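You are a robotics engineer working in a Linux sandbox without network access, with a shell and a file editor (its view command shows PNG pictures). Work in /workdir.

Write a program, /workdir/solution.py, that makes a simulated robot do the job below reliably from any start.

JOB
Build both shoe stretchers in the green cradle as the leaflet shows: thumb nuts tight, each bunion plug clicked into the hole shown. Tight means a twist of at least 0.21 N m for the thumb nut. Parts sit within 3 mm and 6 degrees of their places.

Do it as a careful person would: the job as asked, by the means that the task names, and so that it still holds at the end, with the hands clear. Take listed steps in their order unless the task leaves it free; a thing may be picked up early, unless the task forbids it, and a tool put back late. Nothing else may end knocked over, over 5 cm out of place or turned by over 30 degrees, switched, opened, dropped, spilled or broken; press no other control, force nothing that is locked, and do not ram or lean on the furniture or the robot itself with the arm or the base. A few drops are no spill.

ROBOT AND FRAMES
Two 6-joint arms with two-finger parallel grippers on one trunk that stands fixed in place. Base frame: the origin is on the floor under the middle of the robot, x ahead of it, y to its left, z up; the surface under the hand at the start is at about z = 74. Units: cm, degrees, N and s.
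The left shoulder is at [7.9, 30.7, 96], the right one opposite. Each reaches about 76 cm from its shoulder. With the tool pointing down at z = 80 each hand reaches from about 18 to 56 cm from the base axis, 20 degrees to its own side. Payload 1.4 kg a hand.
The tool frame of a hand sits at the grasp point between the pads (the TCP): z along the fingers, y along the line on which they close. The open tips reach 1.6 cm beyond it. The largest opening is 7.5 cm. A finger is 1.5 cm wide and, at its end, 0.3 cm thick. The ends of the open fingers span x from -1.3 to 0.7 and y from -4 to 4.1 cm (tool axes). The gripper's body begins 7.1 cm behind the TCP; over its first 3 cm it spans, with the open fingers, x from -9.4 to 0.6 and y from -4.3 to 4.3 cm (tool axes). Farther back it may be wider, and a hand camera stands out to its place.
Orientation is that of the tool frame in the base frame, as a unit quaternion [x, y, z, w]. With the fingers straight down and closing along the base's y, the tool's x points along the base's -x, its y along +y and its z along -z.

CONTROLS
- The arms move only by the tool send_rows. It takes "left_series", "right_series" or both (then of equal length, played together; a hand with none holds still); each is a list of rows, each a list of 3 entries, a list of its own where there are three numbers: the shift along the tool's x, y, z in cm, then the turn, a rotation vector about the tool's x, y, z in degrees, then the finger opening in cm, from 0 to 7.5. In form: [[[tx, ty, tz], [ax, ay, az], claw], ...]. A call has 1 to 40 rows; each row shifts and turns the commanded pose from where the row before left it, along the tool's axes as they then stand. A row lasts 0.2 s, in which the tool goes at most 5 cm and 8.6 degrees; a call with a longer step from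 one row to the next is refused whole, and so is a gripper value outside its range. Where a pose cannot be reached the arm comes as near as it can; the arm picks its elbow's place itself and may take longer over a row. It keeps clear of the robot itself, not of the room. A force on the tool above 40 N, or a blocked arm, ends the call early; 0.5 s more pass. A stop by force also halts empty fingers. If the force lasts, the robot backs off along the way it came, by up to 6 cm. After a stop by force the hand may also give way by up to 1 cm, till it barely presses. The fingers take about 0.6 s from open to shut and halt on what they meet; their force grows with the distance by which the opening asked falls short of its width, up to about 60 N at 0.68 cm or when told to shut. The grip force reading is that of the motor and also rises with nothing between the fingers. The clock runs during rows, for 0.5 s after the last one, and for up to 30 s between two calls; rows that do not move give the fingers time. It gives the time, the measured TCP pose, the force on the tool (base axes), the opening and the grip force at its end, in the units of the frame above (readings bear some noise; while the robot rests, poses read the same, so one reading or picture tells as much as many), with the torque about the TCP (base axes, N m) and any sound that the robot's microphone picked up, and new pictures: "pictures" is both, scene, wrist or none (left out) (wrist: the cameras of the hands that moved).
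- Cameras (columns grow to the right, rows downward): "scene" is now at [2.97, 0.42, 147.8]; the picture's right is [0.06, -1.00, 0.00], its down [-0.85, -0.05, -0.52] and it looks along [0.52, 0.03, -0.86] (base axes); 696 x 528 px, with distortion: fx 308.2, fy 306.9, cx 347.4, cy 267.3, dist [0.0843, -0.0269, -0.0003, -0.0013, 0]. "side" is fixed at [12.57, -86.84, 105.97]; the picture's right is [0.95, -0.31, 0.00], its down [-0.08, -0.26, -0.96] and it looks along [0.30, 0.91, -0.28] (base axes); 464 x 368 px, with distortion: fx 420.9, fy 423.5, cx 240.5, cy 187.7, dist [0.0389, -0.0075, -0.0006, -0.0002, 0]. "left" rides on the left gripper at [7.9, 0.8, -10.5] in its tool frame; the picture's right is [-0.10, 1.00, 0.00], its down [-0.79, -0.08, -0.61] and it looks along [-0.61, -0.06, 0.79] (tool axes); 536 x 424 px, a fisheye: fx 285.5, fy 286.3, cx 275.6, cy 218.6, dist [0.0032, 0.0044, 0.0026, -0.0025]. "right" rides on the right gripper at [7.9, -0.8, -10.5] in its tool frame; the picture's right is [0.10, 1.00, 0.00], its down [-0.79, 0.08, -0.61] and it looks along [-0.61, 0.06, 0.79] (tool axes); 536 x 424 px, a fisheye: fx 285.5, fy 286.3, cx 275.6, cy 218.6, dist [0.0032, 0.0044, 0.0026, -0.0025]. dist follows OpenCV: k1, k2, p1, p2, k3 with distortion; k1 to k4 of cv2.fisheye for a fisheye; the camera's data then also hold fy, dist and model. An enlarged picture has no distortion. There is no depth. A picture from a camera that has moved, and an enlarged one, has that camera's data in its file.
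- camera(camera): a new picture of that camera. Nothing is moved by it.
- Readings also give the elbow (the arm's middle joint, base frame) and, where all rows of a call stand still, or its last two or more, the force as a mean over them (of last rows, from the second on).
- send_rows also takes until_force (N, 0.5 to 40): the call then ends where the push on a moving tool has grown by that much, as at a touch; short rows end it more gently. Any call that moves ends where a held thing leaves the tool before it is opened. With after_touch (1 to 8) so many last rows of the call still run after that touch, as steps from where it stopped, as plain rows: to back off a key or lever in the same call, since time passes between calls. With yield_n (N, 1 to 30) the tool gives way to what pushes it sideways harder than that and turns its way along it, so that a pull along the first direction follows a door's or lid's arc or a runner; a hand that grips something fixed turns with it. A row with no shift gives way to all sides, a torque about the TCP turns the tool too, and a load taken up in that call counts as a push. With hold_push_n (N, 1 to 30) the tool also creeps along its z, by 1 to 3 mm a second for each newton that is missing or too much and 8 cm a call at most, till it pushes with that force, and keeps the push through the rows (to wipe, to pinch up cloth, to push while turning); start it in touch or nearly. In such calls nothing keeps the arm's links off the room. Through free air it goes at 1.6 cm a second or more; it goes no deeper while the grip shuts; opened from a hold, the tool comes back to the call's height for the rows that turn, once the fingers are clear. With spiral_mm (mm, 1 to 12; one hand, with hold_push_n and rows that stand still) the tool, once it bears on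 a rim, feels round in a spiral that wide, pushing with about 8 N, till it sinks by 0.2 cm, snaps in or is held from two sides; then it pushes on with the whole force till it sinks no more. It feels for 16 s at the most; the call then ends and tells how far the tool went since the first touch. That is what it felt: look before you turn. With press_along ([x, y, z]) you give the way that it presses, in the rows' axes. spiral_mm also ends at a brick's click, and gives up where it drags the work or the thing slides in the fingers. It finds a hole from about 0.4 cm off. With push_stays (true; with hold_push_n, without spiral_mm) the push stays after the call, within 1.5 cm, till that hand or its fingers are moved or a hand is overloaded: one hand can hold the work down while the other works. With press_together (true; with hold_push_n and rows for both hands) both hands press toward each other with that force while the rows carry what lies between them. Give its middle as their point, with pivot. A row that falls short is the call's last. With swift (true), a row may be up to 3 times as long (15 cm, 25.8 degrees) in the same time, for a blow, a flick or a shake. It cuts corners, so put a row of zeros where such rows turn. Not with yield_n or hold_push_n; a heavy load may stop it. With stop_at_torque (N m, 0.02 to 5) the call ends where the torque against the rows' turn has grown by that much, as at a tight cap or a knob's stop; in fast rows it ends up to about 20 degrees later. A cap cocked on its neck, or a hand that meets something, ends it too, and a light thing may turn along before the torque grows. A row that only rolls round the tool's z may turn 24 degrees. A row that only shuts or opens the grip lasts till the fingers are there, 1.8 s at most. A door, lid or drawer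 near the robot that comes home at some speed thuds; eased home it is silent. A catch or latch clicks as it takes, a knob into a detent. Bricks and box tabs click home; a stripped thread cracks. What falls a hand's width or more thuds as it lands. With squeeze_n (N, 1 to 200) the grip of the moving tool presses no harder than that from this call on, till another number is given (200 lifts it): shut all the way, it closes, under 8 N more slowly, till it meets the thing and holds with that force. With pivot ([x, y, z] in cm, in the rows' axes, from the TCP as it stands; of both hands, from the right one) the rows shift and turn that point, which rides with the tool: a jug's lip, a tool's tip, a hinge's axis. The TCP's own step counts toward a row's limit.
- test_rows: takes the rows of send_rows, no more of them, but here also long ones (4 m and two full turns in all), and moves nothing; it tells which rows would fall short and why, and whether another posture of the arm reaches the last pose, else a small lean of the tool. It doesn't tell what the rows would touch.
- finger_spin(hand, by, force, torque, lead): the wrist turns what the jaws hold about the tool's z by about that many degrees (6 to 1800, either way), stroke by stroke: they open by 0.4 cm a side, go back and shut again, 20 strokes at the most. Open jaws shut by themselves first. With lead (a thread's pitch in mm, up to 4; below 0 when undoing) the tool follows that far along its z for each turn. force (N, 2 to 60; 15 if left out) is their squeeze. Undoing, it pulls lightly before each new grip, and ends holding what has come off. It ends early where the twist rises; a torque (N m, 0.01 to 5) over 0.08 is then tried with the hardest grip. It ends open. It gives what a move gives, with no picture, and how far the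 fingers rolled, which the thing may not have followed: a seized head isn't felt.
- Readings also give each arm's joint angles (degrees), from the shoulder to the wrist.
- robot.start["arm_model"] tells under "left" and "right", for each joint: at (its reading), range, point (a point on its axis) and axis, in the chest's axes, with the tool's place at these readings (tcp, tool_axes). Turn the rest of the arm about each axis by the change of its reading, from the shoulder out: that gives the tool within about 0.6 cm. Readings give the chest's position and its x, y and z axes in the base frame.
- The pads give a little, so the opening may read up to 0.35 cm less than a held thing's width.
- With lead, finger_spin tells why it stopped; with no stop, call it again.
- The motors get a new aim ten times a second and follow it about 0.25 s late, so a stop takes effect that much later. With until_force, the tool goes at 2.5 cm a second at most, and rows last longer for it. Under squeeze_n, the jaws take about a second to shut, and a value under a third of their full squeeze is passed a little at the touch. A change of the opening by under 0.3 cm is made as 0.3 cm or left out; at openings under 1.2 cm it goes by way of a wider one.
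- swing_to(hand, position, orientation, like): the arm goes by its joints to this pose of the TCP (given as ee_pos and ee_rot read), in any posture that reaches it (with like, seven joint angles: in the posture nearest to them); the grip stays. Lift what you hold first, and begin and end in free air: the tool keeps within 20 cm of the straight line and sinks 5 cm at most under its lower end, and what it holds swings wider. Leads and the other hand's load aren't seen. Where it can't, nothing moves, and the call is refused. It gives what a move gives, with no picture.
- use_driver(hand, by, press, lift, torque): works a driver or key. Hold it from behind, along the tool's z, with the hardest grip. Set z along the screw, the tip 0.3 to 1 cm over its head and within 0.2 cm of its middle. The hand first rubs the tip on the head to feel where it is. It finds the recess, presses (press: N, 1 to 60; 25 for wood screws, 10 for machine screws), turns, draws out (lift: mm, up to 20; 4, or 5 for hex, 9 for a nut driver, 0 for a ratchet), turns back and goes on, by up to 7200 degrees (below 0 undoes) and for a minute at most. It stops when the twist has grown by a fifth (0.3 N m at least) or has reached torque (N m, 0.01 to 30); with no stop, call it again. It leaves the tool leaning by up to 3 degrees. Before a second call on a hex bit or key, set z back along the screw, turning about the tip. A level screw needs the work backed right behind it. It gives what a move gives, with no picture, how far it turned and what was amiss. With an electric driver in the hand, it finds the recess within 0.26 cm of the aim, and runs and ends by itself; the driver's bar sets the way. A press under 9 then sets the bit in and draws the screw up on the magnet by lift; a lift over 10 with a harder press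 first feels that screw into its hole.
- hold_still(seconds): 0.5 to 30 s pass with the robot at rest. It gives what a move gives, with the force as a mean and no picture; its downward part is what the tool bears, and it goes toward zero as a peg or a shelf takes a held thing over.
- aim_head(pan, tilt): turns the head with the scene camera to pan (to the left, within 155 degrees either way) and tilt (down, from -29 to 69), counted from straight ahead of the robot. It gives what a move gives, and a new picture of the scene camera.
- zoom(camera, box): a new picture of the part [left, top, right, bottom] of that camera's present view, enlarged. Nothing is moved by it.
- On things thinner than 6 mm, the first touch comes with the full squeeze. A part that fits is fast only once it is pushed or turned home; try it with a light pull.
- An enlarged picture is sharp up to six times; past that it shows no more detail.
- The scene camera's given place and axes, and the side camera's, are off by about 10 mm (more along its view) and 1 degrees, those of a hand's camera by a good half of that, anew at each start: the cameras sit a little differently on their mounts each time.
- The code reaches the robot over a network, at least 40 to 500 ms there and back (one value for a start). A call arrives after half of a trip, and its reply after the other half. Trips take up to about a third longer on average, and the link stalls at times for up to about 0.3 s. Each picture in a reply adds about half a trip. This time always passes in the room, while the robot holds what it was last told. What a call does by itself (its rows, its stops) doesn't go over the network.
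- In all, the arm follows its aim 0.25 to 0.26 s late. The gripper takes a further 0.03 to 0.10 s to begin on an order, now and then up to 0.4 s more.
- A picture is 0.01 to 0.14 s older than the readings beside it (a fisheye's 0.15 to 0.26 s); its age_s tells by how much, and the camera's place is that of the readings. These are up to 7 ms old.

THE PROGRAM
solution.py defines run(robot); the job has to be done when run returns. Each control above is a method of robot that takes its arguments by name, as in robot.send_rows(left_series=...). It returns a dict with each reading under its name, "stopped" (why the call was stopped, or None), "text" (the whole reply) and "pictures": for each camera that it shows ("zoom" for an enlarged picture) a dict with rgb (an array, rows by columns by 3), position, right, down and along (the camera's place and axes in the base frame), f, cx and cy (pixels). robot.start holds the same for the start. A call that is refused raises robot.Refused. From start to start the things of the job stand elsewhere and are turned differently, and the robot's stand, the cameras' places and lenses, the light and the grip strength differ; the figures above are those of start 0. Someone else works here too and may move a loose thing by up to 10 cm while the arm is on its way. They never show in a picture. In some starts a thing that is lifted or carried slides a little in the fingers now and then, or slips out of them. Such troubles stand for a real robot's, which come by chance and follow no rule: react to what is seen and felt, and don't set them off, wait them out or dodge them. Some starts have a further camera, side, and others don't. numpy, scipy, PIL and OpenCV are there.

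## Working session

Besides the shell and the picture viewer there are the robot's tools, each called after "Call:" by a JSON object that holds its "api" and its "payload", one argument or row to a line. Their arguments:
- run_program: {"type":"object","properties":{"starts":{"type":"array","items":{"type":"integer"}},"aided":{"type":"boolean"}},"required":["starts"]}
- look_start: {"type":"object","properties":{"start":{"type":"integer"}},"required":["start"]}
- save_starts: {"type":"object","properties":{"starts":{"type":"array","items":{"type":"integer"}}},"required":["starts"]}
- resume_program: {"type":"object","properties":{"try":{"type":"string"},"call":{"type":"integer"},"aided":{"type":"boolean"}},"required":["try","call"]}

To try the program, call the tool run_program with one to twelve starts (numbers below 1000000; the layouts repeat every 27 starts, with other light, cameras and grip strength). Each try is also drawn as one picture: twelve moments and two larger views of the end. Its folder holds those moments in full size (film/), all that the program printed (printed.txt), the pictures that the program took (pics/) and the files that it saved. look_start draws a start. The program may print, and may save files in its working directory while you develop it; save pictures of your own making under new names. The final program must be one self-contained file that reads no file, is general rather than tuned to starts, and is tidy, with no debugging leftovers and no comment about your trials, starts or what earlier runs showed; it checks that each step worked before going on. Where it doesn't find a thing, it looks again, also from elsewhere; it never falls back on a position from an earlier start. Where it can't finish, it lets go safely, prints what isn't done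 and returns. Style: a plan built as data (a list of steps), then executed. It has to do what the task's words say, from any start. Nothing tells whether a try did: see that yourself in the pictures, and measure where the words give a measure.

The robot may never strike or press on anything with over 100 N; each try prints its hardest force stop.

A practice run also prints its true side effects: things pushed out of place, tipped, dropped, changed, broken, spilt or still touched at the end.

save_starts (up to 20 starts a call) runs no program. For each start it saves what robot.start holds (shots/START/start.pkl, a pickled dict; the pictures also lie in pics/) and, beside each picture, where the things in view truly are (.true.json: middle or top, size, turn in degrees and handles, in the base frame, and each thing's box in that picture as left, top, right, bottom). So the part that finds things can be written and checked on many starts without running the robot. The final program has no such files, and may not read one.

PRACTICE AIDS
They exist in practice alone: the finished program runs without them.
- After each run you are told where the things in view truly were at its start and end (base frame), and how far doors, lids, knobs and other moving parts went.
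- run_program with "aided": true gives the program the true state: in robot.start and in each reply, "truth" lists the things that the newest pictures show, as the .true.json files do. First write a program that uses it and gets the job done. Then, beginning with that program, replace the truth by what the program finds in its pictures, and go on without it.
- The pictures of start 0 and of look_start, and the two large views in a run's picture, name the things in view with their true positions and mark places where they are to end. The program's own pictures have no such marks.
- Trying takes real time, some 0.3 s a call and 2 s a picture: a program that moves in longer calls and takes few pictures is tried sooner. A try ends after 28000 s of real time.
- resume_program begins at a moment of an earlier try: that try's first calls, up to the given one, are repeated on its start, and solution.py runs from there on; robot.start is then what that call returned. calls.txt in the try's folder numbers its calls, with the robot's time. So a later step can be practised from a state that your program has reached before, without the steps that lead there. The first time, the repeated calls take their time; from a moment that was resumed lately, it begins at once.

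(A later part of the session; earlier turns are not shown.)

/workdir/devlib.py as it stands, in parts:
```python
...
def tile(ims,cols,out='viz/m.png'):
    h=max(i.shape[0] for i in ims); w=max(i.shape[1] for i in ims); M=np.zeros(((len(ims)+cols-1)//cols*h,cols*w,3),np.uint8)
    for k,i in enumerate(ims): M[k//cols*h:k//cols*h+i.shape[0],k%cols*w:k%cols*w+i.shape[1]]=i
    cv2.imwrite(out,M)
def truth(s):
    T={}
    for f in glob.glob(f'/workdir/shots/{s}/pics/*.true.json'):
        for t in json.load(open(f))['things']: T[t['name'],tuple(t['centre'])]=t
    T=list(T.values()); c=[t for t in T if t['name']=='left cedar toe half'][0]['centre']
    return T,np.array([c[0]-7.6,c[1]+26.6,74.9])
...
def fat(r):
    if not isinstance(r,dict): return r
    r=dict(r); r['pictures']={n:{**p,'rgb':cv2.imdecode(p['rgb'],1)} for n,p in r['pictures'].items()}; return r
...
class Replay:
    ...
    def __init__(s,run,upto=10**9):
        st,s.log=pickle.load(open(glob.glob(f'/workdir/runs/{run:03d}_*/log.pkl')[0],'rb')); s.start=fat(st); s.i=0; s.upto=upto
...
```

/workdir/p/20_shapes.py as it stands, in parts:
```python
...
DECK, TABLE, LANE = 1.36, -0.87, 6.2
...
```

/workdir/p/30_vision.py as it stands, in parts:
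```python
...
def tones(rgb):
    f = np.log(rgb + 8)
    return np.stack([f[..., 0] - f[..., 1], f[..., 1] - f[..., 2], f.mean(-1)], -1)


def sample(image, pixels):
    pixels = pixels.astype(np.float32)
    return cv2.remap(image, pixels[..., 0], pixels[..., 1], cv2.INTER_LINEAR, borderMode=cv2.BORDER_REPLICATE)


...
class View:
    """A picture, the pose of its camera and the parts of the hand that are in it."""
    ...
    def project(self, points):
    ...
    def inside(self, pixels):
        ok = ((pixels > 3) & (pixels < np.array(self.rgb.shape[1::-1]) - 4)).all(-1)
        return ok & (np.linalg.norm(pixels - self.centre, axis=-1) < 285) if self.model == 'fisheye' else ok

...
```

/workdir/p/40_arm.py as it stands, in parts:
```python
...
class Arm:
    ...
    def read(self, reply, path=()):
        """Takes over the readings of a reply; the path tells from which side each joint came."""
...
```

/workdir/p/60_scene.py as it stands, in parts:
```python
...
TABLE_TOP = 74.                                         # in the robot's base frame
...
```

```bash
cd /workdir; cat p/50_kinds.py p/60_scene.py
```

```text
# ---------------------------------------------------------------------------------- the parts and the hand

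def hand_points():
    """Points on the hand: place in the tool frame, side of the finger that carries it (or 0), and coarseness."""
    rings, rows = np.array(FINGER_RINGS), []
    for z in (1.58, 1.45, 1., 0.5, 0., -0.5, -1.05, -1.8, -2.7, -3.6, -4.2, -4.8, -5.8):
        x0, x1, y0, y1 = [np.interp(-z, -rings[:, 0], rings[:, k]) for k in range(1, 5)]
        coarse = int(z < -1.1)
        xs = np.linspace(x0, x1, int((x1 - x0) / (0.5 + 0.7 * coarse)) + 2)
        rows += [(x, side * y, z, side, coarse) for side in (1, -1) for x, y in [(x0, y0), (x1, y0), *zip(xs, [y1] * len(xs))]]
    rim = [(x, y) for x in np.linspace(-9, 0.5, 7) for y in np.linspace(-4.4, 4.4, 7) if x in (-9, 0.5) or abs(y) > 4]
    rows += [(x, y, z, 0, 2) for x, y in rim for z in (-6.6, -8.8)]
    rows += [(-4.4 + 3 * np.cos(a), 3 * np.sin(a), z, 0, 2) for a in np.arange(8) * np.pi / 4 for z in (-11, -14, -17, -20)]
    rows += [(x, 0, -12, 0, 2) for x in np.arange(0, 8, 1.5)]
    rows += [(x, y, z, 0, 2) for x, z in ((7.4, -11.9), (8.9, -10.4), (10.7, -12.2), (9.2, -13.6)) for y in (-1.7, 0, 1.7)]
    rows = np.array(rows)
    return rows[:, :3], rows[:, 3:4] * Y / 2, rows[:, 4].astype(int)


HAND, HAND_SPREAD, HAND_GRAIN = hand_points()
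Grip = namedtuple('Grip', 'tool width opening cost')


class Kind:
    """One sort of part: its shape and colour, how it can lie and how it can be held.

    rests: the part's directions that can point up, the usual one first; stages: those to put it down on.
    holds: middle of the grip, closing axis, width, finger clearance and cost. The fingers may come from
    any side around the closing axis. A round part is the same all round its z axis.
    """

    def __init__(self, name, shape, colour, rests, stages, holds, squeeze, round=False, anchor=None, step=10):
        self.name, self.shape, self.colour, self.squeeze, self.round = name, shape, colour, squeeze, round
        self.rests, self.stages = [[upright(unit(np.array(up, float))) for up in ups] for ups in (rests, stages)]
        self.anchor = shape.middle if anchor is None else np.array(anchor)
        self.hull = shape.points[np.unique(np.round(shape.points / 0.8), axis=0, return_index=True)[1]]
        self.grips = []
        for middle, axis, width, room, cost in holds:
            y = np.array(axis, float)
            start = unit(np.cross(np.cross(y, -Z), y)) if abs(y[2]) < 0.9 else X
            for sign in (1,) if round and abs(y[2]) < 0.9 else (1, -1):
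                for z in turn(np.arange(2.5 if step == 5 else 0, 360, step)[:, None] * DEG * y) @ start:
                    for pad, shallow in (((0.15, 0, 1.15), 0.4), ((0., 0, 0.7), 0.)):
                        tool = pose(np.c_[np.cross(sign * y, z), sign * y, z], middle) @ pose(p=-np.array(pad))
                        if shape.distance(apply(tool, (HAND + HAND_SPREAD * width)[HAND_GRAIN == 2])).min() > 0.4:
                            self.grips.append(Grip(tool, width, min(width + 2 * room, 7.5), cost + shallow))
        self.tools = np.array([g.tool for g in self.grips])

    def height(self, R):
        """How high the part's origin is over flat ground when it is turned by R."""
        return -(self.shape.corners @ R[2]).min()

    def alike(self, T, step=15):
        """All poses that cannot be told from T; a round part's first one has its y axis level."""
        if not self.round:
            return T[None]
        level = T @ pose(turn(np.arctan2(T[2, 1], T[2, 0]) * Z))
        return level @ pose(spins(step))


def toe_kind(side, wood):
    holds = [((x, -0.015 * side, 1.3), Y, 3.57, 0.45, cost) for x, cost in ((0., 0.), (1.2, 0.5))]
    holds.append(((0.2, -0.4 * side, 1.34), Z, 2.68, 0.7, 2.))
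    return Kind(f"{'left' if side > 0 else 'right'} {wood} toe half", toe_shape(side, wood), wood,
                [Z, Y, -Y, (-0.1, 0, -1)], [Z, side * Y], holds, 40)


def heel_kind(wood):
    holds = [((0.8, 0, 1.4), Y, 5.39, 0.8, 0.), ((0.05, 0, 1.4), X, 6.3, 0.6, 1.), ((0.9, 0, 1.4), Z, 2.8, 0.7, 2.)]
    return Kind(f'{wood} heel block', heel_shape(wood), wood, [Z, -Z, Y, -Y, -X], [Z, Y, -Y, -X], holds, 40)


def plug_kind(name, r, colour):
    holds = [((0, 0, 0.5), Y, 2 * r, 0.55, 0.), ((0, 0, 0.8), Y, 2 * r, 0.55, 0.2), ((0, 0, 0.3), Z, 2.2, 0.6, 3.)]
    return Kind(name, plug_shape(r, colour), colour, [X, Z, -Z, (0.45, 0, -0.89)], [X], holds, 25, round=True, step=5)


SPINDLE = Kind('spindle', spindle_shape(), 'black', [Z, (0, 1, 0.3), (0, -1, 0.3), (0.14, 0, -1)], [Z],
               [((x, 0, 1.36), Y, 0.66, 1., cost) for x, cost in ((-1., 0.), (-3., 1.5), (1., 1.5))], 60, anchor=(-14, 0, 1.36))
TOES = {(wood, side): toe_kind(side, wood) for wood in ('beech', 'cedar') for side in (1, -1)}
HEELS = {wood: heel_kind(wood) for wood in ('beech', 'cedar')}
NUT = Kind('thumb nut', nut_shape(), 'brass', [Z, X], [Z], [((0, 0, 0), Y, 2.8, 0.6, 0.), ((0, 0, 0.35), Y, 2.8, 0.6, 0.3),
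                                                           ((0, 0, 0), Z, 1.8, 0.6, 2.)], 30, round=True, step=7.5)
SMALL_PLUG, LARGE_PLUG = plug_kind('small bunion plug', 0.8, 'blue'), plug_kind('large bunion plug', 1.15, 'black')


# ---------------------------------------------------------------------------------- the scene

TABLE_TOP = 74.                                         # in the robot's base frame
WORK_AREA = (-22.5, 34., -58., 48.)                     # where loose parts can lie
NEIGHBOURS = [((9.5, 60, -90, -50), 1.5), ((8, 60, -90, -75), 14.)]     # the things of the job next door
PLATFORM = ((-20, 16.8, -42, 42), 90.5)                 # under the shoulders, in the robot's base frame
GOOD_MATCH = 0.42
RESTING = doubt(0.03, 0.01, 0.1, 0.3)


class Part(Body):
    """A part that has been seen. It is loose, or held, or seated at its place in the job."""

    def __init__(self, kind, T, cov):
        super().__init__(kind.shape, T, cov)
        self.kind, self.seated = kind, False

    @property
    def middle(self):
        return apply(self.T, self.shape.middle)


def rectangle(x0, x1, y0, y1, z):
    return np.array([(x0, y0, z), (x1, y0, z), (x1, y1, z), (x0, y1, z)], float)


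class Relief:
    """The height of whatever stands at each place, in several maps that are grown by a margin."""
    MARGINS = (0., 0.12, 0.27, 0.45, 0.7, 1., 1.4)
    ORIGIN, SCALE = np.array([-62., -95.]), 10

    def __init__(self, pieces):
        self.maps = np.full((len(self.MARGINS), 1250, 1750), TABLE, np.float32)
        for piece in sorted(pieces, key=lambda piece: piece[:, 2].max()):
            rim = cv2.convexHull(np.round(self.cell(piece)[:, ::-1] * 8).astype(np.int32))
            for margin, layer in zip(self.MARGINS, self.maps):
                cv2.fillConvexPoly(layer, rim, float(piece[:, 2].max()), shift=3)
                if margin:
                    cv2.polylines(layer, [rim], True, float(piece[:, 2].max()), int(round(2 * margin * self.SCALE)), shift=3)

    def cell(self, points):
        return (points[..., :2] - self.ORIGIN) * self.SCALE

    def height(self, points, layer=0):
        cell = np.clip(self.cell(points) + 0.5, 0, np.array(self.maps.shape[1:]) - 1).astype(int)
        return self.maps[layer, cell[..., 0], cell[..., 1]]

    def crowding(self, tools, opening):
        """A cost for how close the hand comes to things at each of these poses; infinite where it touches."""
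        local = HAND + HAND_SPREAD * np.reshape(opening, (-1, 1, 1))
        points = local @ np.swapaxes(tools[:, :3, :3], 1, 2) + tools[:, None, :3, 3]
        layer, above = np.array([1, 2, 4])[HAND_GRAIN], np.array([0.08, 0.3, 0.5])[HAND_GRAIN]
        cost = np.zeros(len(tools))
        for extra, price in enumerate((np.inf, 2.5, 0.7)):
            gaps = points[..., 2] - self.height(points, layer + extra) - above * (1 + 0.6 * extra)
            cost += np.where(gaps.min(1) < 0, price, 0)
        return cost


def pieces_of(body):
    return [apply(body.T, piece) for piece in body.shape.pieces]


def board_tones(view):
    """The picture's tones, less those of the bare board in it."""
    if not hasattr(view, 'tones'):
        spots = np.array([(x, side * y, 0.) for x in range(-16, 17, 2) for y in range(14, 38, 2) for side in (1, -1)])
        spots = spots[view.inside(view.project(spots))]
        spots = spots[view.clear(spots, [])]
        view.tones = tones(view.rgb)
        view.tones -= np.median(sample(view.tones, view.project(spots)[None])[0], 0) if len(spots) > 8 else (0.15, 0.32, 5.)
    return view.tones


def coloured(view, colour):
    """Where in the picture a thing of this colour may be."""
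    red, yellow, light = np.moveaxis(board_tones(view), 2, 0)
    if colour == 'beech':
        edges = np.hypot(cv2.Sobel(light, -1, 1, 0), cv2.Sobel(light, -1, 0, 1)) > 0.3
        wood = (np.abs(red - 0.04) < 0.13) & (np.abs(yellow) < 0.22)
        size = max(3, int(3 * view.focal[0] / view.T[2, 3]))
        return cv2.blur((edges & wood).astype(np.float32), (size, size)) * cv2.blur(wood.astype(np.float32), (5, 5)) > 0.02
    return {'blue': (red < -0.4) & (yellow < -0.55), 'black': (light < -0.7) & (yellow < -0.12) & (np.abs(red + 0.14) < 0.2),
            'brass': (yellow > 0.25) & (red < 0.3), 'cedar': (red > 0.24) & (yellow < 0.4), 'paper': light > -0.3}[colour]


def edge_maps(view, materials, size):
    """For each material and each of twelve directions: how well an edge within size pixels suits."""
    F = board_tones(view)
    dx, dy = cv2.Sobel(F, -1, 1, 0) * 0.4, cv2.Sobel(F, -1, 0, 1) * 0.4
    maps = []
    for material in materials:
        weights = np.array(CONTRAST[material], np.float32)
        gx, gy = -dx @ weights[:3], -dy @ weights[:3]
        for a in np.arange(12) * np.pi / 6:
            c, s = np.float32(np.cos(a)), np.float32(np.sin(a))
            suit = c * gx + s * gy - 0.7 * np.abs(c * gy - s * gx)
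            suit += weights[3] * (np.abs(c * dx[..., 2] + s * dy[..., 2]) - 0.7 * np.abs(c * dy[..., 2] - s * dx[..., 2]))
            maps.append(cv2.blur(cv2.dilate(np.clip(suit - 0.05, 0, 0.5), np.ones((size, size))), (size, size)))
    return np.reshape(maps, (len(materials), 12, *F.shape[:2]))


def likely_poses(view, shape, anchor, rotations, seeds, spacing, count):
    """Of all these rotations with the anchor at any of the seeds, the few whose outline suits the picture best."""
    materials = sorted({*shape.material, 'crease'})
    size = int(1.5 * spacing * view.focal[0] / np.linalg.norm(seeds.mean(0) - view.T[:3, 3])) | 1
    maps, found = edge_maps(view, materials, size), []
    tiles = np.unique(np.floor(seeds[:, :2] / 14), axis=0, return_inverse=True)[1].ravel()
    for tile in range(tiles.max() + 1):
        here = seeds[tiles == tile]
        middle = here[np.argmin(np.linalg.norm(here - here.mean(0), axis=1))]
        for R in rotations:
            line = view.outline(Body(shape, pose(R, middle - R @ anchor)))
            if len(line.points) < 8:
                continue
            points, _, normals, kinds = [column[::len(line.points) // 90 + 1] for column in line]
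            pixels = view.project(points - middle + here[:, None])
            inside = view.inside(pixels)
            u, v = np.moveaxis(np.where(inside[..., None], pixels + 0.5, 0).astype(int), 2, 0)
            way = np.round(np.arctan2(normals[:, 1], normals[:, 0]) * 6 / np.pi).astype(int) % 12
            scores = (maps[np.searchsorted(materials, kinds), way, v, u] * inside).mean(1)
            found += [(scores[k], pose(R, here[k] - R @ anchor)) for k in np.argsort(-scores)[:4]]
    chosen = []
    for _, T in sorted(found, key=lambda item: -item[0]):
        gaps = [(np.linalg.norm(apply(T, anchor) - apply(U, anchor)), np.linalg.norm(T[:3, :3] - U[:3, :3])) for U in chosen]
        near = [turned for gap, turned in gaps if gap < 1.6]
        if len(near) < 3 and all(turned > 0.8 for turned in near):
            chosen.append(T)
            if len(chosen) == count:
                break
    return chosen


class Scene:
    """What is known of the bench and of the parts on it."""

    def __init__(self, to_bench):
        self.bench, self.leaflet, self.parts = Body(BENCH, np.eye(4)), None, []
        self.ground = Relief(pieces_of(self.bench))
        self.fixed = pieces_of(self.bench) + [rectangle(*box, top) for box, top in NEIGHBOURS]
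        self.fixed.append(apply(to_bench, rectangle(*PLATFORM[0], PLATFORM[1])))

    def bodies(self):
        return [self.bench, *self.parts]

    def relief(self, without=None):
        sheet = [apply(self.leaflet.T, rectangle(x, x + 1, -21.2, 21.2, 0.4)) for x in range(30)] if self.leaflet else []
        return Relief(self.fixed + sheet + [piece for part in self.parts if part is not without for piece in pieces_of(part)])

    def find_leaflet(self, view):
        seeds = np.array([(x, y, TABLE) for x in np.arange(18, 34, 1.) for y in np.arange(-22, 22, 1.)])
        rotations = turn(np.arange(-16, 17, 2)[:, None] * DEG * Z) @ turn(-63.5 * DEG * Y)
        sheets = [Body(LEAFLET, T, doubt(0.6, 0.1, 0.7, 2)) for T in likely_poses(view, LEAFLET, np.zeros(3), rotations, seeds, 1., 4)]
        for sheet in sheets:
            align([view], [sheet])
        self.leaflet = max(sheets, key=lambda sheet: sheet.match)

    def lay(self, part, views):
        """Sets a part flat on the ground if the pictures bear that out, which makes its pose surer."""
        kind, R = part.kind, part.T[:3, :3]
        if kind is NUT and R[2, 2] < 0:
            part.T = part.T @ pose(turn(np.pi * X))
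        if kind.round:
            part.T = kind.alike(part.T)[0]
        R = part.T[:3, :3]
        up = max((rest[2] for rest in kind.rests), key=lambda up: up @ R[2])
        flat = upright(R @ up) @ R
        floor = self.ground.height(part.middle)
        trial = Part(kind, pose(flat, part.middle - flat @ kind.shape.middle), doubt(0.1, 0.01, 0.2, 4))
        trial.T[2, 3] = floor + kind.height(flat)
        corners = apply(trial.T, kind.hull)
        if (R @ up)[2] > np.cos(25 * DEG) and (corners[:, 2] - self.ground.height(corners)).min() > -0.3:
            align(views, [trial], [b for b in self.bodies() if b is not part])
            if trial.match > part.match - 0.025:
                part.T, part.cov, part.match = trial.T, trial.cov, trial.match

    def candidates(self, kind, view, views, unusual):
        """Parts of this kind that show in the view and are not known yet, each fitted to all the views."""
        mask, spacing = coloured(view, kind.colour), 0.35 if kind.round else 0.7
        x0, x1, y0, y1 = WORK_AREA
        grid = np.stack(np.meshgrid(np.arange(x0, x1, spacing), np.arange(y0, y1, spacing), 0.), -1).reshape(-1, 3)
        rests = kind.rests[1:] if unusual else kind.rests[:1]
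        if kind.round:
            rests = [*kind.rests, upright(unit(X + Z))]
        hiders = [Body(b.shape, b.T, grow=0.25) for b in self.parts + [self.leaflet] if b]
        anchor_height = np.mean([kind.height(R) + R[2] @ kind.anchor for R in rests])
        seeds = grid + (self.ground.height(grid) + anchor_height)[:, None] * Z
        pixels = view.project(seeds)
        inside = view.inside(pixels)
        seeds, (u, v) = seeds[inside], np.round(pixels[inside]).astype(int).T
        seeds = seeds[cv2.erode(mask.astype(np.uint8), np.ones((3, 3)))[v, u] > 0]
        seeds = seeds[view.clear(seeds, hiders)]
        if len(seeds) < 3:
            return []
        yaws = spins(30 if kind.round else 5 if kind is SPINDLE else 10)
        rotations = [yaw @ R for R in rests for yaw in (yaws[:1] if kind.round and abs(R[2, 2]) > 0.99 else yaws)]
        found = []
        for T in likely_poses(view, kind.shape, kind.anchor, rotations, seeds, spacing, 12 if kind.round else 6):
            part = Part(kind, T, doubt(0.3, 0.3, 14, 14) if kind.round else doubt(0.5, 0.25, 3, 4))
            prior = part.cov
            align([view], [part], self.bodies())
            if part.match > 0.7 * GOOD_MATCH:
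                part.cov = prior
                align(views, [part], self.bodies())
                found.append(part)
        return [part for part in found if part.match > (GOOD_MATCH if kind is SPINDLE else 0.55) and part.shown > 15 * kind.shape.radius ** 0.7]

    def find(self, wanted, views, unusual=False):
        """Adds parts that the views show, till there are as many of each kind as wanted says."""
        def lacks(kind):
            return sum(part.kind is kind for part in self.parts) < wanted[kind]

        for view in views:
            for colour in ('cedar', 'blue', 'brass', 'black', 'beech'):
                found = [part for kind in wanted if kind.colour == colour and lacks(kind) and not (unusual and kind.round)
                         for part in self.candidates(kind, view, views, unusual)]
                for part in sorted(found, key=lambda part: -part.match - 0.02 * part.shape.radius):
                    points = apply(part.T, part.kind.hull)
                    if lacks(part.kind) and all((other.shape.distance(apply(inverse(other.T), points)) < 0).mean() < 0.08
                                                for other in self.parts):
                        self.lay(part, views)
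                        self.parts.append(part)
        return [kind for kind in wanted if lacks(kind)]
```

```bash
cd /workdir; cat p/70_plan.py p/80_job.py hook.py devlib.py e2.py e4.py
```

```text
# ---------------------------------------------------------------------------------- planning

HOVER = 4.5
Leg = namedtuple('Leg', 'arm grip start goal final')


def strain(arm, tools):
    """A cost for how awkward these tool poses are for the arm; infinite out of reach."""
    slack = np.minimum(*[arm.chain.slack(arm.rough_joints(shift(0, 0, up) @ tools)) for up in (0, HOVER + 1)])
    lean = np.arccos(np.clip(-tools[..., 2, 2], -1, 1)) / DEG
    askew = np.abs(np.arcsin(np.clip(tools[..., 2, 1], -1, 1))) / DEG
    cost = (np.maximum(0, 32 - slack) / 12) ** 2 + (lean / 42) ** 2 + (askew / 12) ** 2
    return np.where((slack > 4) & (lean < 66) & (askew < 32), cost, np.inf)


def handling(arm, kind, poses, relief, grips=None):
    """For each grip, the least cost of holding the part at one of these poses, and that pose."""
    tools = poses[:, None] @ kind.tools
    cost = strain(arm, tools)
    if grips is not None:
        cost[:, ~grips] = np.inf
    some = np.isfinite(cost)
    openings = np.broadcast_to([g.opening for g in kind.grips], cost.shape)
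    cost[some] += relief.crowding(tools[some], openings[some])
    return cost.min(0) + [g.cost for g in kind.grips], poses[cost.argmin(0)]


def stages(kind, relief):
    """Poses at which a part can be put down on free flat ground, and a cost for each."""
    spots = np.array([(x, side * y, 0.) for x in np.arange(-13.5, 14, 3) for y in np.arange(1.5, 37, 3) for side in (1, -1)])
    found = []
    for rest in kind.stages:
        for R in spins(360 if kind.round and rest[2, 2] > 0.99 else 15) @ rest:
            poses = pose(R, spots - R @ kind.shape.middle)
            floor = relief.height(spots)
            poses[:, 2, 3] = floor + kind.height(R)
            under = kind.hull @ R.T + poses[:, None, :3, 3]
            free = (relief.height(under, -1) < floor[:, None] + 0.02).all(1) & (relief.height(under) > floor[:, None] - 0.02).all(1)
            found.append(poses[free & (floor < DECK) & ((floor < 0.02) | (not kind.round))])
    poses = np.concatenate(found)
    edge = np.minimum(17.8 - np.abs(poses[:, 0, 3]), 10)
    return poses, 4 + 0.1 * (10 - edge)


def plan(arms, part, goals, relief, final_grips=None, barred=()):
    """The first leg of the cheapest way to get a part to one of the goals, put down at most twice between."""
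    kind = part.kind
    starts = kind.alike(part.T)
    if kind is NUT:
        starts = np.concatenate([starts, starts @ pose(turn(np.pi * X))])
    first, start_poses = map(np.array, zip(*[handling(arm, kind, starts, relief) for arm in arms]))
    last, goal_poses = map(np.array, zip(*[handling(arm, kind, goals, relief, final_grips) for arm in arms]))
    for a, g in barred:
        first[a, g] += 3
    if not np.isfinite(first).any() or not np.isfinite(last).any():
        raise Trouble(f'neither hand can {"place" if np.isfinite(first).any() else "get at"} the {kind.name}')
    a, g = np.unravel_index(np.argmin(first + last), first.shape)
    direct, price = Leg(arms[a], g, start_poses[a, g], goal_poses[a, g], True), (first + last)[a, g]
    if price < first.min() + last.min() + 6:
        return direct

    poses, tolls = stages(kind, relief)
    step = 360 if not kind.round else 30 if kind is NUT else 180
    variants = np.array([kind.alike(T, step) for T in poses])
    extra = np.array([g.cost for g in kind.grips])
    cost, place = np.full((len(poses), *first.shape), np.inf), np.zeros((len(poses), *first.shape), int)
    for rest in np.unique(np.round(poses[:, 2, :3], 2), axis=0):
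        some = np.flatnonzero(np.abs(poses[:, 2, :3] - rest).max(1) < 0.02)
        for v in range(variants.shape[1]):
            tools = variants[some[0], v] @ kind.tools
            lowest = ((HAND + HAND_SPREAD * 3) @ tools[:, 2, :3].T + tools[:, 2, 3]).min(0) - poses[some[0], 2, 3]
            grips = np.flatnonzero((lowest + kind.height(poses[some[0], :3, :3]) > 0.08) & (np.abs(tools[:, 2, 1]) < 0.2))
            for a, arm in enumerate(arms):
                cells = np.ix_(some, [a], grips)
                new = (strain(arm, variants[some, v][:, None] @ kind.tools[grips]) + extra[grips])[:, None]
                place[cells], cost[cells] = np.where(new < cost[cells], v, place[cells]), np.minimum(new, cost[cells])
    checked, openings = np.zeros(len(poses), bool), np.array([g.opening for g in kind.grips])
    while True:
        arrive, leave = (cost + first).min((1, 2)) + tolls, (cost + last).min((1, 2))
        via = (cost + (cost + (leave + tolls)[:, None, None]).min(0)).min((1, 2))
        back = (cost + (cost + arrive[:, None, None]).min(0)).min((1, 2)) + tolls + leave
        total = arrive + np.minimum(leave, via)
        best = np.argmin(total)
        if total[best] >= price:
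            if np.isfinite(price):
                return direct
            raise Trouble(f'found no way to bring the {kind.name} to its place')
        needed = [best] + [np.argmin(back)] * int(via[best] < leave[best])
        if checked[needed].all():
            a, g = np.unravel_index(np.argmin(cost[best] + first), first.shape)
            return Leg(arms[a], g, start_poses[a, g], variants[best, place[best, a, g]], False)
        order = np.argsort(np.minimum(total, back))
        for s in {*needed, *order[~checked[order]][:25]} - {*np.flatnonzero(checked)}:
            a, g = np.nonzero(np.isfinite(cost[s]))
            cost[s, a, g] += relief.crowding(variants[s, place[s, a, g]] @ kind.tools[g], openings[g])
            checked[s] = True


def route(arm, goal, relief, claw):
    """Joint angles that take the hand, with what it holds, over everything to the goal's joint angles."""
    points = np.vstack([HAND + HAND_SPREAD * max(claw, arm.width), HAND + HAND_SPREAD * min(claw, arm.width)])
    if arm.held:
        points = np.vstack([points, apply(arm.held.in_hand, arm.held.kind.hull)])
    chain, ends = arm.chain, [arm.q, goal]
    tools = [arm.model(q, arm.play)[0] for q in ends]

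    def raised(T, up):
        q = np.clip(arm.rough_joints(shift(0, 0, up) @ T), chain.limits[:, 0] + 4 * DEG, chain.limits[:, 1] - 4 * DEG)
        q[2] = max(q[2], chain.zero[2] + LEAST_BEND + 8 * DEG)
        return q

    def gap(q):
        world = apply(arm.model(q, arm.play)[0], points)
        return (world[:, 2] - relief.height(world, -1)).min()

    def steps(a, b):
        A, B = chain.forward(a)[0], chain.forward(b)[0]
        count = int(max(np.linalg.norm(A[:3, 3] - B[:3, 3]) / 3.5, np.abs(a - b).max() / (6.5 * DEG))) + 1
        return [a + (b - a) * k / count for k in range(1, count + 1)]

    middle = (ends[0] + ends[1]) / 2
    home = np.r_[middle[0], 22 * DEG, 88 * DEG, 58 * DEG, 90 * DEG, middle[5]]
    for detour in ([], [home]):
        for height in (0, 4, 6.5, 9, 11.5, 14, 18, 23):
            tops = [raised(T, height - T[2, 3]) if height > T[2, 3] + 0.5 else q for T, q in zip(tools, ends)]
            stops = [tops[0], *detour, tops[1]]
            across = [q for a, b in zip(stops, stops[1:]) for q in steps(a, b)]
            if all(gap(q) > min(1.5, gap(tops[0]) - 0.1, gap(tops[1]) - 0.1) and gap(q) > 0.6 for q in across):
                up = steps(ends[0], tops[0]) + tops[:1] if tops[0] is not ends[0] else []
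                down = tops[1:] + steps(tops[1], ends[1]) if tops[1] is not ends[1] else []
                return up + across + down
    raise Trouble(f'found no free way for the {arm.name} hand')


def viewpoint(arm, target, distance, relief):
    """The easiest tool pose from which the hand's camera looks down on the target, and its cost."""
    R = (spins(15)[:, None] @ turn(np.arange(-30, 50, 10)[:, None] * DEG * -Y) @ np.diag([-1., 1, -1])).reshape(-1, 3, 3)
    sight = arm.camera[:3, :3] @ unit(np.array([0, -0.2, 1]))
    tools = pose(R, target - R @ (arm.camera[:3, 3] + distance * sight))
    cost = strain(arm, tools) + relief.crowding(shift(0, 0, -3) @ tools, 7.5) + 6 * (1 + R[:, 2] @ sight)
    return tools[np.argmin(cost)], cost.min()



# ---------------------------------------------------------------------------------- looking

class Workshop:
    """The robot at the bench: it finds the parts, and moves its hands among them."""

    def __init__(self, robot):
        self.robot, self.arms = robot, [Arm(robot, 'left'), Arm(robot, 'right')]
        self.scene, self.head, self.parked = None, None, set()

    def park(self, arm):
        """Takes a hand out of the way, beside the bench."""
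        if arm not in self.parked:
            goal = arm.chain.solve(arm.to_bench @ pose(np.diag([-1., 1, -1]), (24, 54 * arm.side, 98)))
            if self.scene:
                arm.follow(route(arm, goal, self.scene.relief(arm.held), arm.claw))
            else:
                arm.follow(np.linspace(arm.q, goal, 12)[1:])
            self.parked.add(arm)

    def travel(self, arm, T, claw=None):
        """Brings a hand to a pose, over everything in between."""
        self.park(next(other for other in self.arms if other is not arm))
        self.parked.discard(arm)
        claw = arm.claw if claw is None else claw
        arm.follow(route(arm, arm.joints(T), self.scene.relief(arm.held), arm.width if arm.held else claw), claw)

    def find_bench(self):
        """Finds the green cradle with the head's camera, which sets the bench frame."""
        grid = np.stack(np.meshgrid(np.arange(15, 95, 0.5), np.arange(-60, 60, 0.5), TABLE_TOP - TABLE + DECK), -1)[:, :, 0]
        for pan in (5, 30, -20):
            picture = self.robot.aim_head(pan=pan, tilt=56)['pictures']['scene']
            view = View(picture)
            pixels = view.project(grid)
            red, yellow, _ = np.moveaxis(sample(tones(view.rgb), pixels), 2, 0)
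            green = cv2.morphologyEx(((red < -0.2) & (yellow > -0.1) & view.inside(pixels)).astype(np.uint8), cv2.MORPH_OPEN, np.ones((5, 5)))
            _, labels = cv2.connectedComponents(green)
            spots = grid[labels == 1 + np.argmax(np.bincount(labels.ravel(), minlength=2)[1:])]
            if not 550 < len(spots) / 4 < 950:
                continue
            middle, _, angle = cv2.minAreaRect(spots[:, :2].astype(np.float32))
            to_bench = inverse(pose(turn(((angle + 45) % 90 - 45) * DEG * Z), (*middle, TABLE_TOP - TABLE)))
            view, bench = View(picture, to_bench), Body(BENCH, np.eye(4))
            align([view], [bench], eye=Body(None, view.T, doubt(1.2, 1.2, 1, 1.5)))
            if bench.match > 0.3:
                self.scene, self.head = Scene(to_bench), view
                self.scene.find_leaflet(view)
                for arm in self.arms:
                    arm.refer_to(to_bench)
                return
        raise Trouble('the green cradle is not in sight')

    def head_views(self):
        """Enlarged pictures of both halves of the bench."""
        for arm in self.arms:
            self.park(arm)
        (x0, x1, y0, y1), views = WORK_AREA, []
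        for area in ((x0, x1, -3, y1), (x0, x1, y0, 3)):
            box = self.head.box(rectangle(*area, 0))
            views.append(View(self.robot.zoom(camera='scene', box=box)['pictures']['zoom']))
            views[-1].T = self.head.T
        align([self.head, *views], [self.scene.bench], self.scene.parts, Body(None, self.head.T, doubt(0.4, 0.4, 0.4, 0.4)))
        return views

    def look(self, arm, view=None):
        """Corrects the poses of the tool, of what it holds and of all other parts in a picture from the hand."""
        view = view or arm.picture()
        eye, held = Body(None, arm.tool(), arm.tool_cov()), arm.held
        if held:
            held.T = eye.T @ held.in_hand
        shown = [part for part in self.scene.parts if view.inside(view.project(apply(part.T, part.kind.hull))).any()]
        for part in self.scene.parts:
            part.match, part.shown = 0., 0
        for part in shown:
            part.cov = part.cov + RESTING
        align([view], [self.scene.bench, *shown], [self.scene.leaflet], eye, held)
        arm.learn(eye.T, eye.cov)
        if held:
            held.in_hand = inverse(eye.T) @ held.T
        return view

    def view_from_above(self, arm, target, distance, claw=None):
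        T, cost = viewpoint(arm, np.array(target, float), distance, self.scene.relief())
        if np.isfinite(cost):
            self.travel(arm, T, claw)
            return arm.picture()

    def survey(self, wanted):
        """Finds the bench and the parts, and lets each arm learn where its hand truly is."""
        for arm in self.arms:
            self.park(arm)
        self.find_bench()
        views = self.head_views()
        self.scene.find(wanted, views)
        for arm in self.arms:
            for k, (x, y, distance, claw) in enumerate(((-3, 16, 34, 7.5), (6, 32, 30, 2.), (-8, 36, 28, 4.))):
                view = self.view_from_above(arm, (x, y * arm.side, 0), distance, claw)
                if view:
                    arm.find_mount(view)
                    views.append(self.look(arm, view))
        return views


# ======================= development hook
import pickle, time, os, traceback
np.set_printoptions(precision=2, suppress=True, linewidth=200)
LOG = []
DEVF = open('dev.txt', 'w')
def say(*a):
    print(f'[{len(LOG)}]', *a, file=DEVF, flush=True)
class Rec:
    def __init__(self, robot):
        self._r, self.start, self.Refused = robot, robot.start, robot.Refused
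    def __getattr__(self, name):
        f = getattr(self._r, name)
        def call(**k):
            try:
                r = f(**k)
            except self.Refused as e:
                LOG.append((name, k, ('refused', str(e)))); say('REFUSED', name, e); raise
            LOG.append((name, k, r))
            if r.get('stopped'): say('stopped', name, r['stopped'])
            return r
        return call
def slim(r):
    if not isinstance(r, dict): return r
    r = dict(r)
    r['pictures'] = {n: {**p, 'rgb': cv2.imencode('.png', np.asarray(p['rgb']))[1]} for n, p in (r.get('pictures') or {}).items()}
    return r
def dump(robot):
    pickle.dump((slim(robot.start), [(n, k, slim(r)) for n, k, r in LOG]), open('log.pkl', 'wb'))
def overlay(view, bodies, sc=1, label=''):
    im = cv2.resize(np.clip(view.rgb, 0, 255).astype(np.uint8)[..., ::-1], None, fx=sc, fy=sc, interpolation=cv2.INTER_CUBIC)
    for b in [*bodies, *view.hand[:2]]:
        l = view.outline(b); ok = view.clear(l.points, bodies) if b in bodies else np.ones(len(l.points), bool)
        for p, m in zip(np.round((l.pixels[ok] + .5) * sc - .5).astype(int), l.materials[ok]): im[p[1], p[0]] = (0, 0, 255) if m != 'crease' else (255, 255, 0)
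    cv2.putText(im, label, (3, 14), 0, .45, (0, 255, 255), 1); return im
def describe(p):
    R = p.T[:3, :3]; return f"{p.kind.name[:14]:14s} {p.middle} tilt {np.arccos(np.clip(R[2,2],-1,1))/DEG:5.1f} yaw {(np.arctan2(R[1,2],R[0,2]) if p.kind.round else np.arctan2(R[1,0],R[0,0]))/DEG:6.1f} m {p.match:.2f} n {p.shown}"
def tw(t): return np.r_[t[:3], t[3:] / DEG]
_look = Workshop.look
def look(self, arm, view=None):
    before = arm.tool(); t = time.time()
    view = _look(self, arm, view)
    say('look', arm.name, 'tool', arm.tool()[:3, 3], 'corr', tw(between(before, arm.tool())), f'bench {self.scene.bench.match:.2f}/{self.scene.bench.shown} {time.time()-t:.1f}s', describe(arm.held) if arm.held else '')
    os.makedirs('v', exist_ok=True)
    cv2.imwrite(f'v/{len(LOG):04d}.png', overlay(view, self.scene.bodies(), 1.5, str(len(LOG))))
    return view
Workshop.look = look
import pickle,time,json,glob,sys,os
for f in sorted(glob.glob('/workdir/p/[0-9]*.py')): exec(compile(open(f).read(),f,'exec'))
np.set_printoptions(precision=2,suppress=True,linewidth=200)
def overlay(view,bodies,sc=1,label=''):
    im=cv2.resize(np.clip(view.rgb,0,255).astype(np.uint8)[...,::-1],None,fx=sc,fy=sc,interpolation=cv2.INTER_CUBIC)
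    for b in [*bodies,*view.hand[:2]]:
        l=view.outline(b); ok=view.clear(l.points,bodies) if b in bodies else np.ones(len(l.points),bool)
        for p,m in zip(np.round((l.pixels[ok]+.5)*sc-.5).astype(int),l.materials[ok]): im[p[1],p[0]]=(0,0,255) if m!='crease' else (255,255,0)
    cv2.putText(im,label,(3,14),0,.45,(0,255,255),1); return im
def tile(ims,cols,out='viz/m.png'):
    h=max(i.shape[0] for i in ims); w=max(i.shape[1] for i in ims); M=np.zeros(((len(ims)+cols-1)//cols*h,cols*w,3),np.uint8)
    for k,i in enumerate(ims): M[k//cols*h:k//cols*h+i.shape[0],k%cols*w:k%cols*w+i.shape[1]]=i
    cv2.imwrite(out,M)
def truth(s):
    T={}
    for f in glob.glob(f'/workdir/shots/{s}/pics/*.true.json'):
        for t in json.load(open(f))['things']: T[t['name'],tuple(t['centre'])]=t
    T=list(T.values()); c=[t for t in T if t['name']=='left cedar toe half'][0]['centre']
    return T,np.array([c[0]-7.6,c[1]+26.6,74.9])
KINDS={k.name:k for k in [SPINDLE,*TOES.values(),*HEELS.values(),NUT,SMALL_PLUG,LARGE_PLUG]}; KINDS['stretcher spindle']=SPINDLE
def describe(p):
    R=p.T[:3,:3]; return f"{p.kind.name[:14]:14s} {p.middle} tilt {np.arccos(np.clip(R[2,2],-1,1))/DEG:5.1f} yaw {(np.arctan2(R[1,2],R[0,2]) if p.kind.round else np.arctan2(R[1,0],R[0,0]))/DEG:6.1f} m {p.match:.2f} n {p.shown}"
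def fat(r):
    if not isinstance(r,dict): return r
    r=dict(r); r['pictures']={n:{**p,'rgb':cv2.imdecode(p['rgb'],1)} for n,p in r['pictures'].items()}; return r
class EndOfLog(BaseException): pass
class Replay:
    class Refused(Exception): pass
    def __init__(s,run,upto=10**9):
        st,s.log=pickle.load(open(glob.glob(f'/workdir/runs/{run:03d}_*/log.pkl')[0],'rb')); s.start=fat(st); s.i=0; s.upto=upto
    def __getattr__(s,name):
        def call(**k):
            if s.i>=min(len(s.log),s.upto): raise EndOfLog()
            n,kk,r=s.log[s.i]
            if n!=name: raise EndOfLog(f'{s.i}: {n} logged, {name} asked')
            s.i+=1
            if isinstance(r,tuple): raise s.Refused(r[1])
            return fat(r)
        return call
WANTED = {SPINDLE: 2, **{k: 1 for k in TOES.values()}, **{k: 1 for k in HEELS.values()}, NUT: 2, SMALL_PLUG: 4, LARGE_PLUG: 3}
def cooked(d):
    v=View.__new__(View); v.__dict__.update(d); v.hand=[]; return v
WANTED = {SPINDLE: 2, **{k: 1 for k in TOES.values()}, **{k: 1 for k in HEELS.values()}, NUT: 2, SMALL_PLUG: 4, LARGE_PLUG: 3}
def up(h): return shift(0, 0, h)
def extra(arm): return arm.reply['text'].split('head pan')[1].split('\n', 1)[1:] , arm.reply['text'].split('clock')[0], arm.reply[arm.name + '_ft_force']
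def fetch(w, part, goals):
    t = time.time(); leg = plan(w.arms, part, goals, w.scene.relief(part)); arm, grip = leg.arm, part.kind.grips[leg.grip]
    say('plan', part.kind.name, arm.name, leg.final, 'lean', np.arccos(-(leg.start @ grip.tool)[2, 2]) / DEG, grip.tool[:3, 3], round(time.time() - t, 1))
    part.T = leg.start
    w.travel(arm, up(HOVER) @ part.T @ grip.tool, grip.opening)
    say('hover miss', tw(between(arm.tool(), up(HOVER) @ part.T @ grip.tool)))
    part.cov = part.cov + doubt(0.1, 0.03, 0.5, 1)
    w.look(arm); say(describe(part))
    arm.move(up(2.5) @ part.T @ grip.tool)
    say('2.5 miss', tw(between(arm.tool(), up(2.5) @ part.T @ grip.tool)))
    arm.move(part.T @ grip.tool, step=0.8, free=False)
    say('grasp miss', tw(between(arm.tool(), part.T @ grip.tool)))
    w.look(arm); say(describe(part))
    say('grasp miss', tw(between(arm.tool(), part.T @ grip.tool)))
    arm.grip(0, part.kind.squeeze, 6); say('width', arm.width, grip.width, extra(arm))
    arm.held = part; part.in_hand = inverse(arm.tool()) @ part.T
    arm.move(up(HOVER) @ arm.tool(), free=False)
    part.cov = doubt(0.15, 0.15, 2, 2); before = part.in_hand
    w.look(arm); say('in hand', tw(between(before, part.in_hand)), 'vs plan', tw(between(inverse(grip.tool), part.in_hand)), arm.width)
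    return leg
def insert(w, leg, goal, depth, force):
    arm = leg.arm; part = arm.held
    at = lambda h: up(h) @ goal() @ inverse(part.in_hand)
    miss = lambda: tw(between(goal(), arm.tool() @ part.in_hand))
    w.travel(arm, at(depth + 2)); say('arrived', miss())
    part.cov = doubt(0.1, 0.1, 1, 1); before = part.in_hand
    w.look(arm); say('seen', miss(), 'slip', tw(between(before, part.in_hand)))
    arm.move(at(depth + 0.4), step=0.6); say('lowered', miss())
    for k in range(2):
        w.look(arm); say('seen', miss())
        n = len(LOG); ok = arm.settle(at(depth + 0.35)); say('settle', ok, len(LOG) - n, miss())
    w.look(arm); say('seen', miss())
    arm.move(at(max(depth - 0.7, -0.1)), step=0.2, free=False); say('entered', miss(), extra(arm))
    w.look(arm); say('seen', miss())
    blocked = miss()[2] > depth - 0.25
    if not blocked and depth > 1:
        arm.move(at(0), step=0.4, free=False); say('down', miss(), extra(arm))
    arm.press(force, 2, 3 if blocked else None); say('pressed', blocked, miss(), extra(arm))
    arm.reset(); say('reset', miss(), extra(arm))
    w.look(arm); say('seen', miss())
    arm.grip(part.kind.grips[leg.grip].opening, wait=3); arm.held = None
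    part.T = goal(); part.cov = doubt(0.1, 0.1, 1, 1)
    arm.move(up(HOVER) @ arm.tool(), free=False)
    w.look(arm); say('final', tw(between(goal(), part.T)), describe(part))
def run(robot):
    robot = Rec(robot)
    try:
        w = Workshop(robot); t = time.time()
        views = w.survey(WANTED)
        for p in w.scene.parts: say(describe(p))
        R = w.arms[1]
        for tgt in [(-18.98, -36.4, 0.2), (-14.9, -45.4, 0), (-9.85, -26.3, 1.1), (-3.9, -45.2, 0)]:
            for lean in (-25, 30):
                tgt = np.array(tgt); Rm = turn(-25 * DEG * Z) @ turn(-lean * DEG * Y) @ np.diag([-1., 1, -1])
                T = pose(Rm, tgt + (0, 0, 6.)) @ shift(-1, 0, 0)
                try: w.travel(R, T, 7.5)
                except Trouble as e: say(e); continue
                v = w.look(R); R.picture(v.box(tgt + rectangle(-2, 2, -2, 2, 0)))
        S = sorted([p for p in w.scene.parts if p.kind is SPINDLE], key=lambda p: -p.T[1, 3])
        for sp, y in zip(S, (LANE, -LANE)):
            G = shift(0, y, DECK)
            insert(w, fetch(w, sp, G[None]), lambda: G, 0.55, 6)
        for (wood, side), kind in TOES.items():
            sp = S[wood == 'cedar']; goal = lambda: sp.T @ shift(8.64, side * 2.6, 0.52)
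            insert(w, fetch(w, [p for p in w.scene.parts if p.kind is kind][0], goal()[None]), goal, 3.29, 12)
        for wood, kind in HEELS.items():
            sp = S[wood == 'cedar']; goal = lambda: sp.T @ shift(-9.4, 0, 2.1)
            insert(w, fetch(w, [p for p in w.scene.parts if p.kind is kind][0], goal()[None]), goal, 4.25, 12)
        for a in w.arms: w.park(a)
    except Exception:
        say(traceback.format_exc()); print(traceback.format_exc()[-600:])
    dump(robot)
WANTED = {SPINDLE: 2, **{k: 1 for k in TOES.values()}, **{k: 1 for k in HEELS.values()}, NUT: 2, SMALL_PLUG: 4, LARGE_PLUG: 3}
def run(robot):
    robot = Rec(robot)
    try:
        w = Workshop(robot); t = time.time()
        views = w.survey(WANTED)
        for a in w.arms: w.park(a)
        robot.zoom(camera='scene', box=w.head.box(apply(w.scene.leaflet.T, rectangle(0, 10, -21, 21, 0))))
        T = {}
        for n, k, r in LOG:
            for t in r.get('truth') or []: T[t['name'], tuple(t['centre'])] = t
        c = [t for t in T.values() if t['name'] == 'left cedar toe half'][0]['centre']; o = np.array([c[0] - 7.6, c[1] + 26.6, 74.9])
        keep = []
        for t in sorted(T.values(), key=lambda t: t['centre'][1]):
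            if t['size'][0] < 3:
                p = np.array(t['centre']) - o
                a = min(w.arms, key=lambda a: viewpoint(a, p, 19, w.scene.relief())[1])
                try: v = w.view_from_above(a, p, 19, 3.5)
                except Trouble as e: say(e); continue
                if v:
                    w.look(a, v); z = a.picture(v.box(p + rectangle(-2, 2, -2, 2, 0))) if t['name'] == 'thumb nut' else None
                    keep.append((t, p, v, z))
        def raw(v): return v and dict(T=v.T, focal=v.focal, centre=v.centre, model=v.model, dist=v.dist, rgb=v.rgb.astype(np.float16), hand=[b.T for b in v.hand])
        pickle.dump(dict(truth=list(T.values()), o=o, head=raw(w.head), views=[raw(v) for v in views], leaflet=w.scene.leaflet.T, to_bench=w.arms[0].to_bench, close=[(t, p, raw(v), raw(z)) for t, p, v, z in keep]), open('data.pkl', 'wb'))
    except Exception:
        say(traceback.format_exc()); print(traceback.format_exc()[-600:])
    dump(robot)
```

```bash
cd /workdir; python3 - <<'E'
import re
s=open('devlib.py').read()
s=s.replace("def __init__(s,run,upto=10**9):\n        st,s.log=pickle.load(open(glob.glob(f'/workdir/runs/{run:03d}_*/log.pkl')[0],'rb'))","def __init__(s,run,start='*',upto=10**9):\n        st,s.log=pickle.load(open(glob.glob(f'/workdir/runs/{run:03d}_start{start}/log.pkl')[0],'rb'))")
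open('devlib.py','w').write(s)
E
cat > t3.py <<'E'
exec(open('devlib.py').read())
ims=[]
for s in (1,5,8,10,11,2,6,16):
    R=Replay(13,s)
    pics=[fat(r)['pictures']['scene'] for n,k,r in R.log if n=='aim_head']
    picture=pics[0]
    grid = np.stack(np.meshgrid(np.arange(15, 95, 0.5), np.arange(-60, 60, 0.5), TABLE_TOP - TABLE + DECK), -1)[:, :, 0]
    view = View(picture); pixels = view.project(grid)
    red, yellow, _ = np.moveaxis(sample(tones(view.rgb), pixels), 2, 0)
    T,o=truth(s)
    near=(np.abs(grid[...,0]-o[0])<12)&(np.abs(grid[...,1]-o[1])<9)
    brd=(np.abs(grid[...,0]-o[0])<12)&(np.abs(np.abs(grid[...,1]-o[1])-25)<10)
    green = cv2.morphologyEx(((red < -0.2) & (yellow > -0.1) & view.inside(pixels)).astype(np.uint8), cv2.MORPH_OPEN, np.ones((5, 5)))
    _, labels = cv2.connectedComponents(green)
    spots = grid[labels == 1 + np.argmax(np.bincount(labels.ravel(), minlength=2)[1:])]
    print(s,len(spots)/4,np.percentile(red[near],[10,50,90]),np.percentile(yellow[near],[10,50,90]),'board',np.median(red[brd]),np.median(yellow[brd]))
    ims.append(cv2.resize(picture['rgb'][...,::-1],None,fx=.6,fy=.6,interpolation=cv2.INTER_AREA))
tile(ims,4)
E
python3 t3.py
```

```text
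1 145.75 [-0.24 -0.21 -0.17] [0.2  0.21 0.24] board 0.21373808 0.35279596
5 343.5 [-0.24 -0.21 -0.19] [0.25 0.26 0.27] board 0.21636565 0.38306963
8 56.0 [-0.22 -0.19 -0.16] [0.16 0.17 0.19] board 0.20975113 0.31076837
10 386.25 [-0.25 -0.22 -0.18] [0.2  0.22 0.24] board 0.20937827 0.35396335
11 507.75 [-0.26 -0.23 -0.2 ] [0.21 0.23 0.25] board 0.20251721 0.35820535
2 681.0 [-0.33 -0.29 -0.26] [0.13 0.15 0.17] board 0.15230706 0.29662597
6 677.0 [-0.3  -0.26 -0.23] [0.18 0.2  0.22] board 0.17774957 0.3302142
16 669.0 [-0.3  -0.27 -0.23] [0.17 0.19 0.21] board 0.15184373 0.32602954
```

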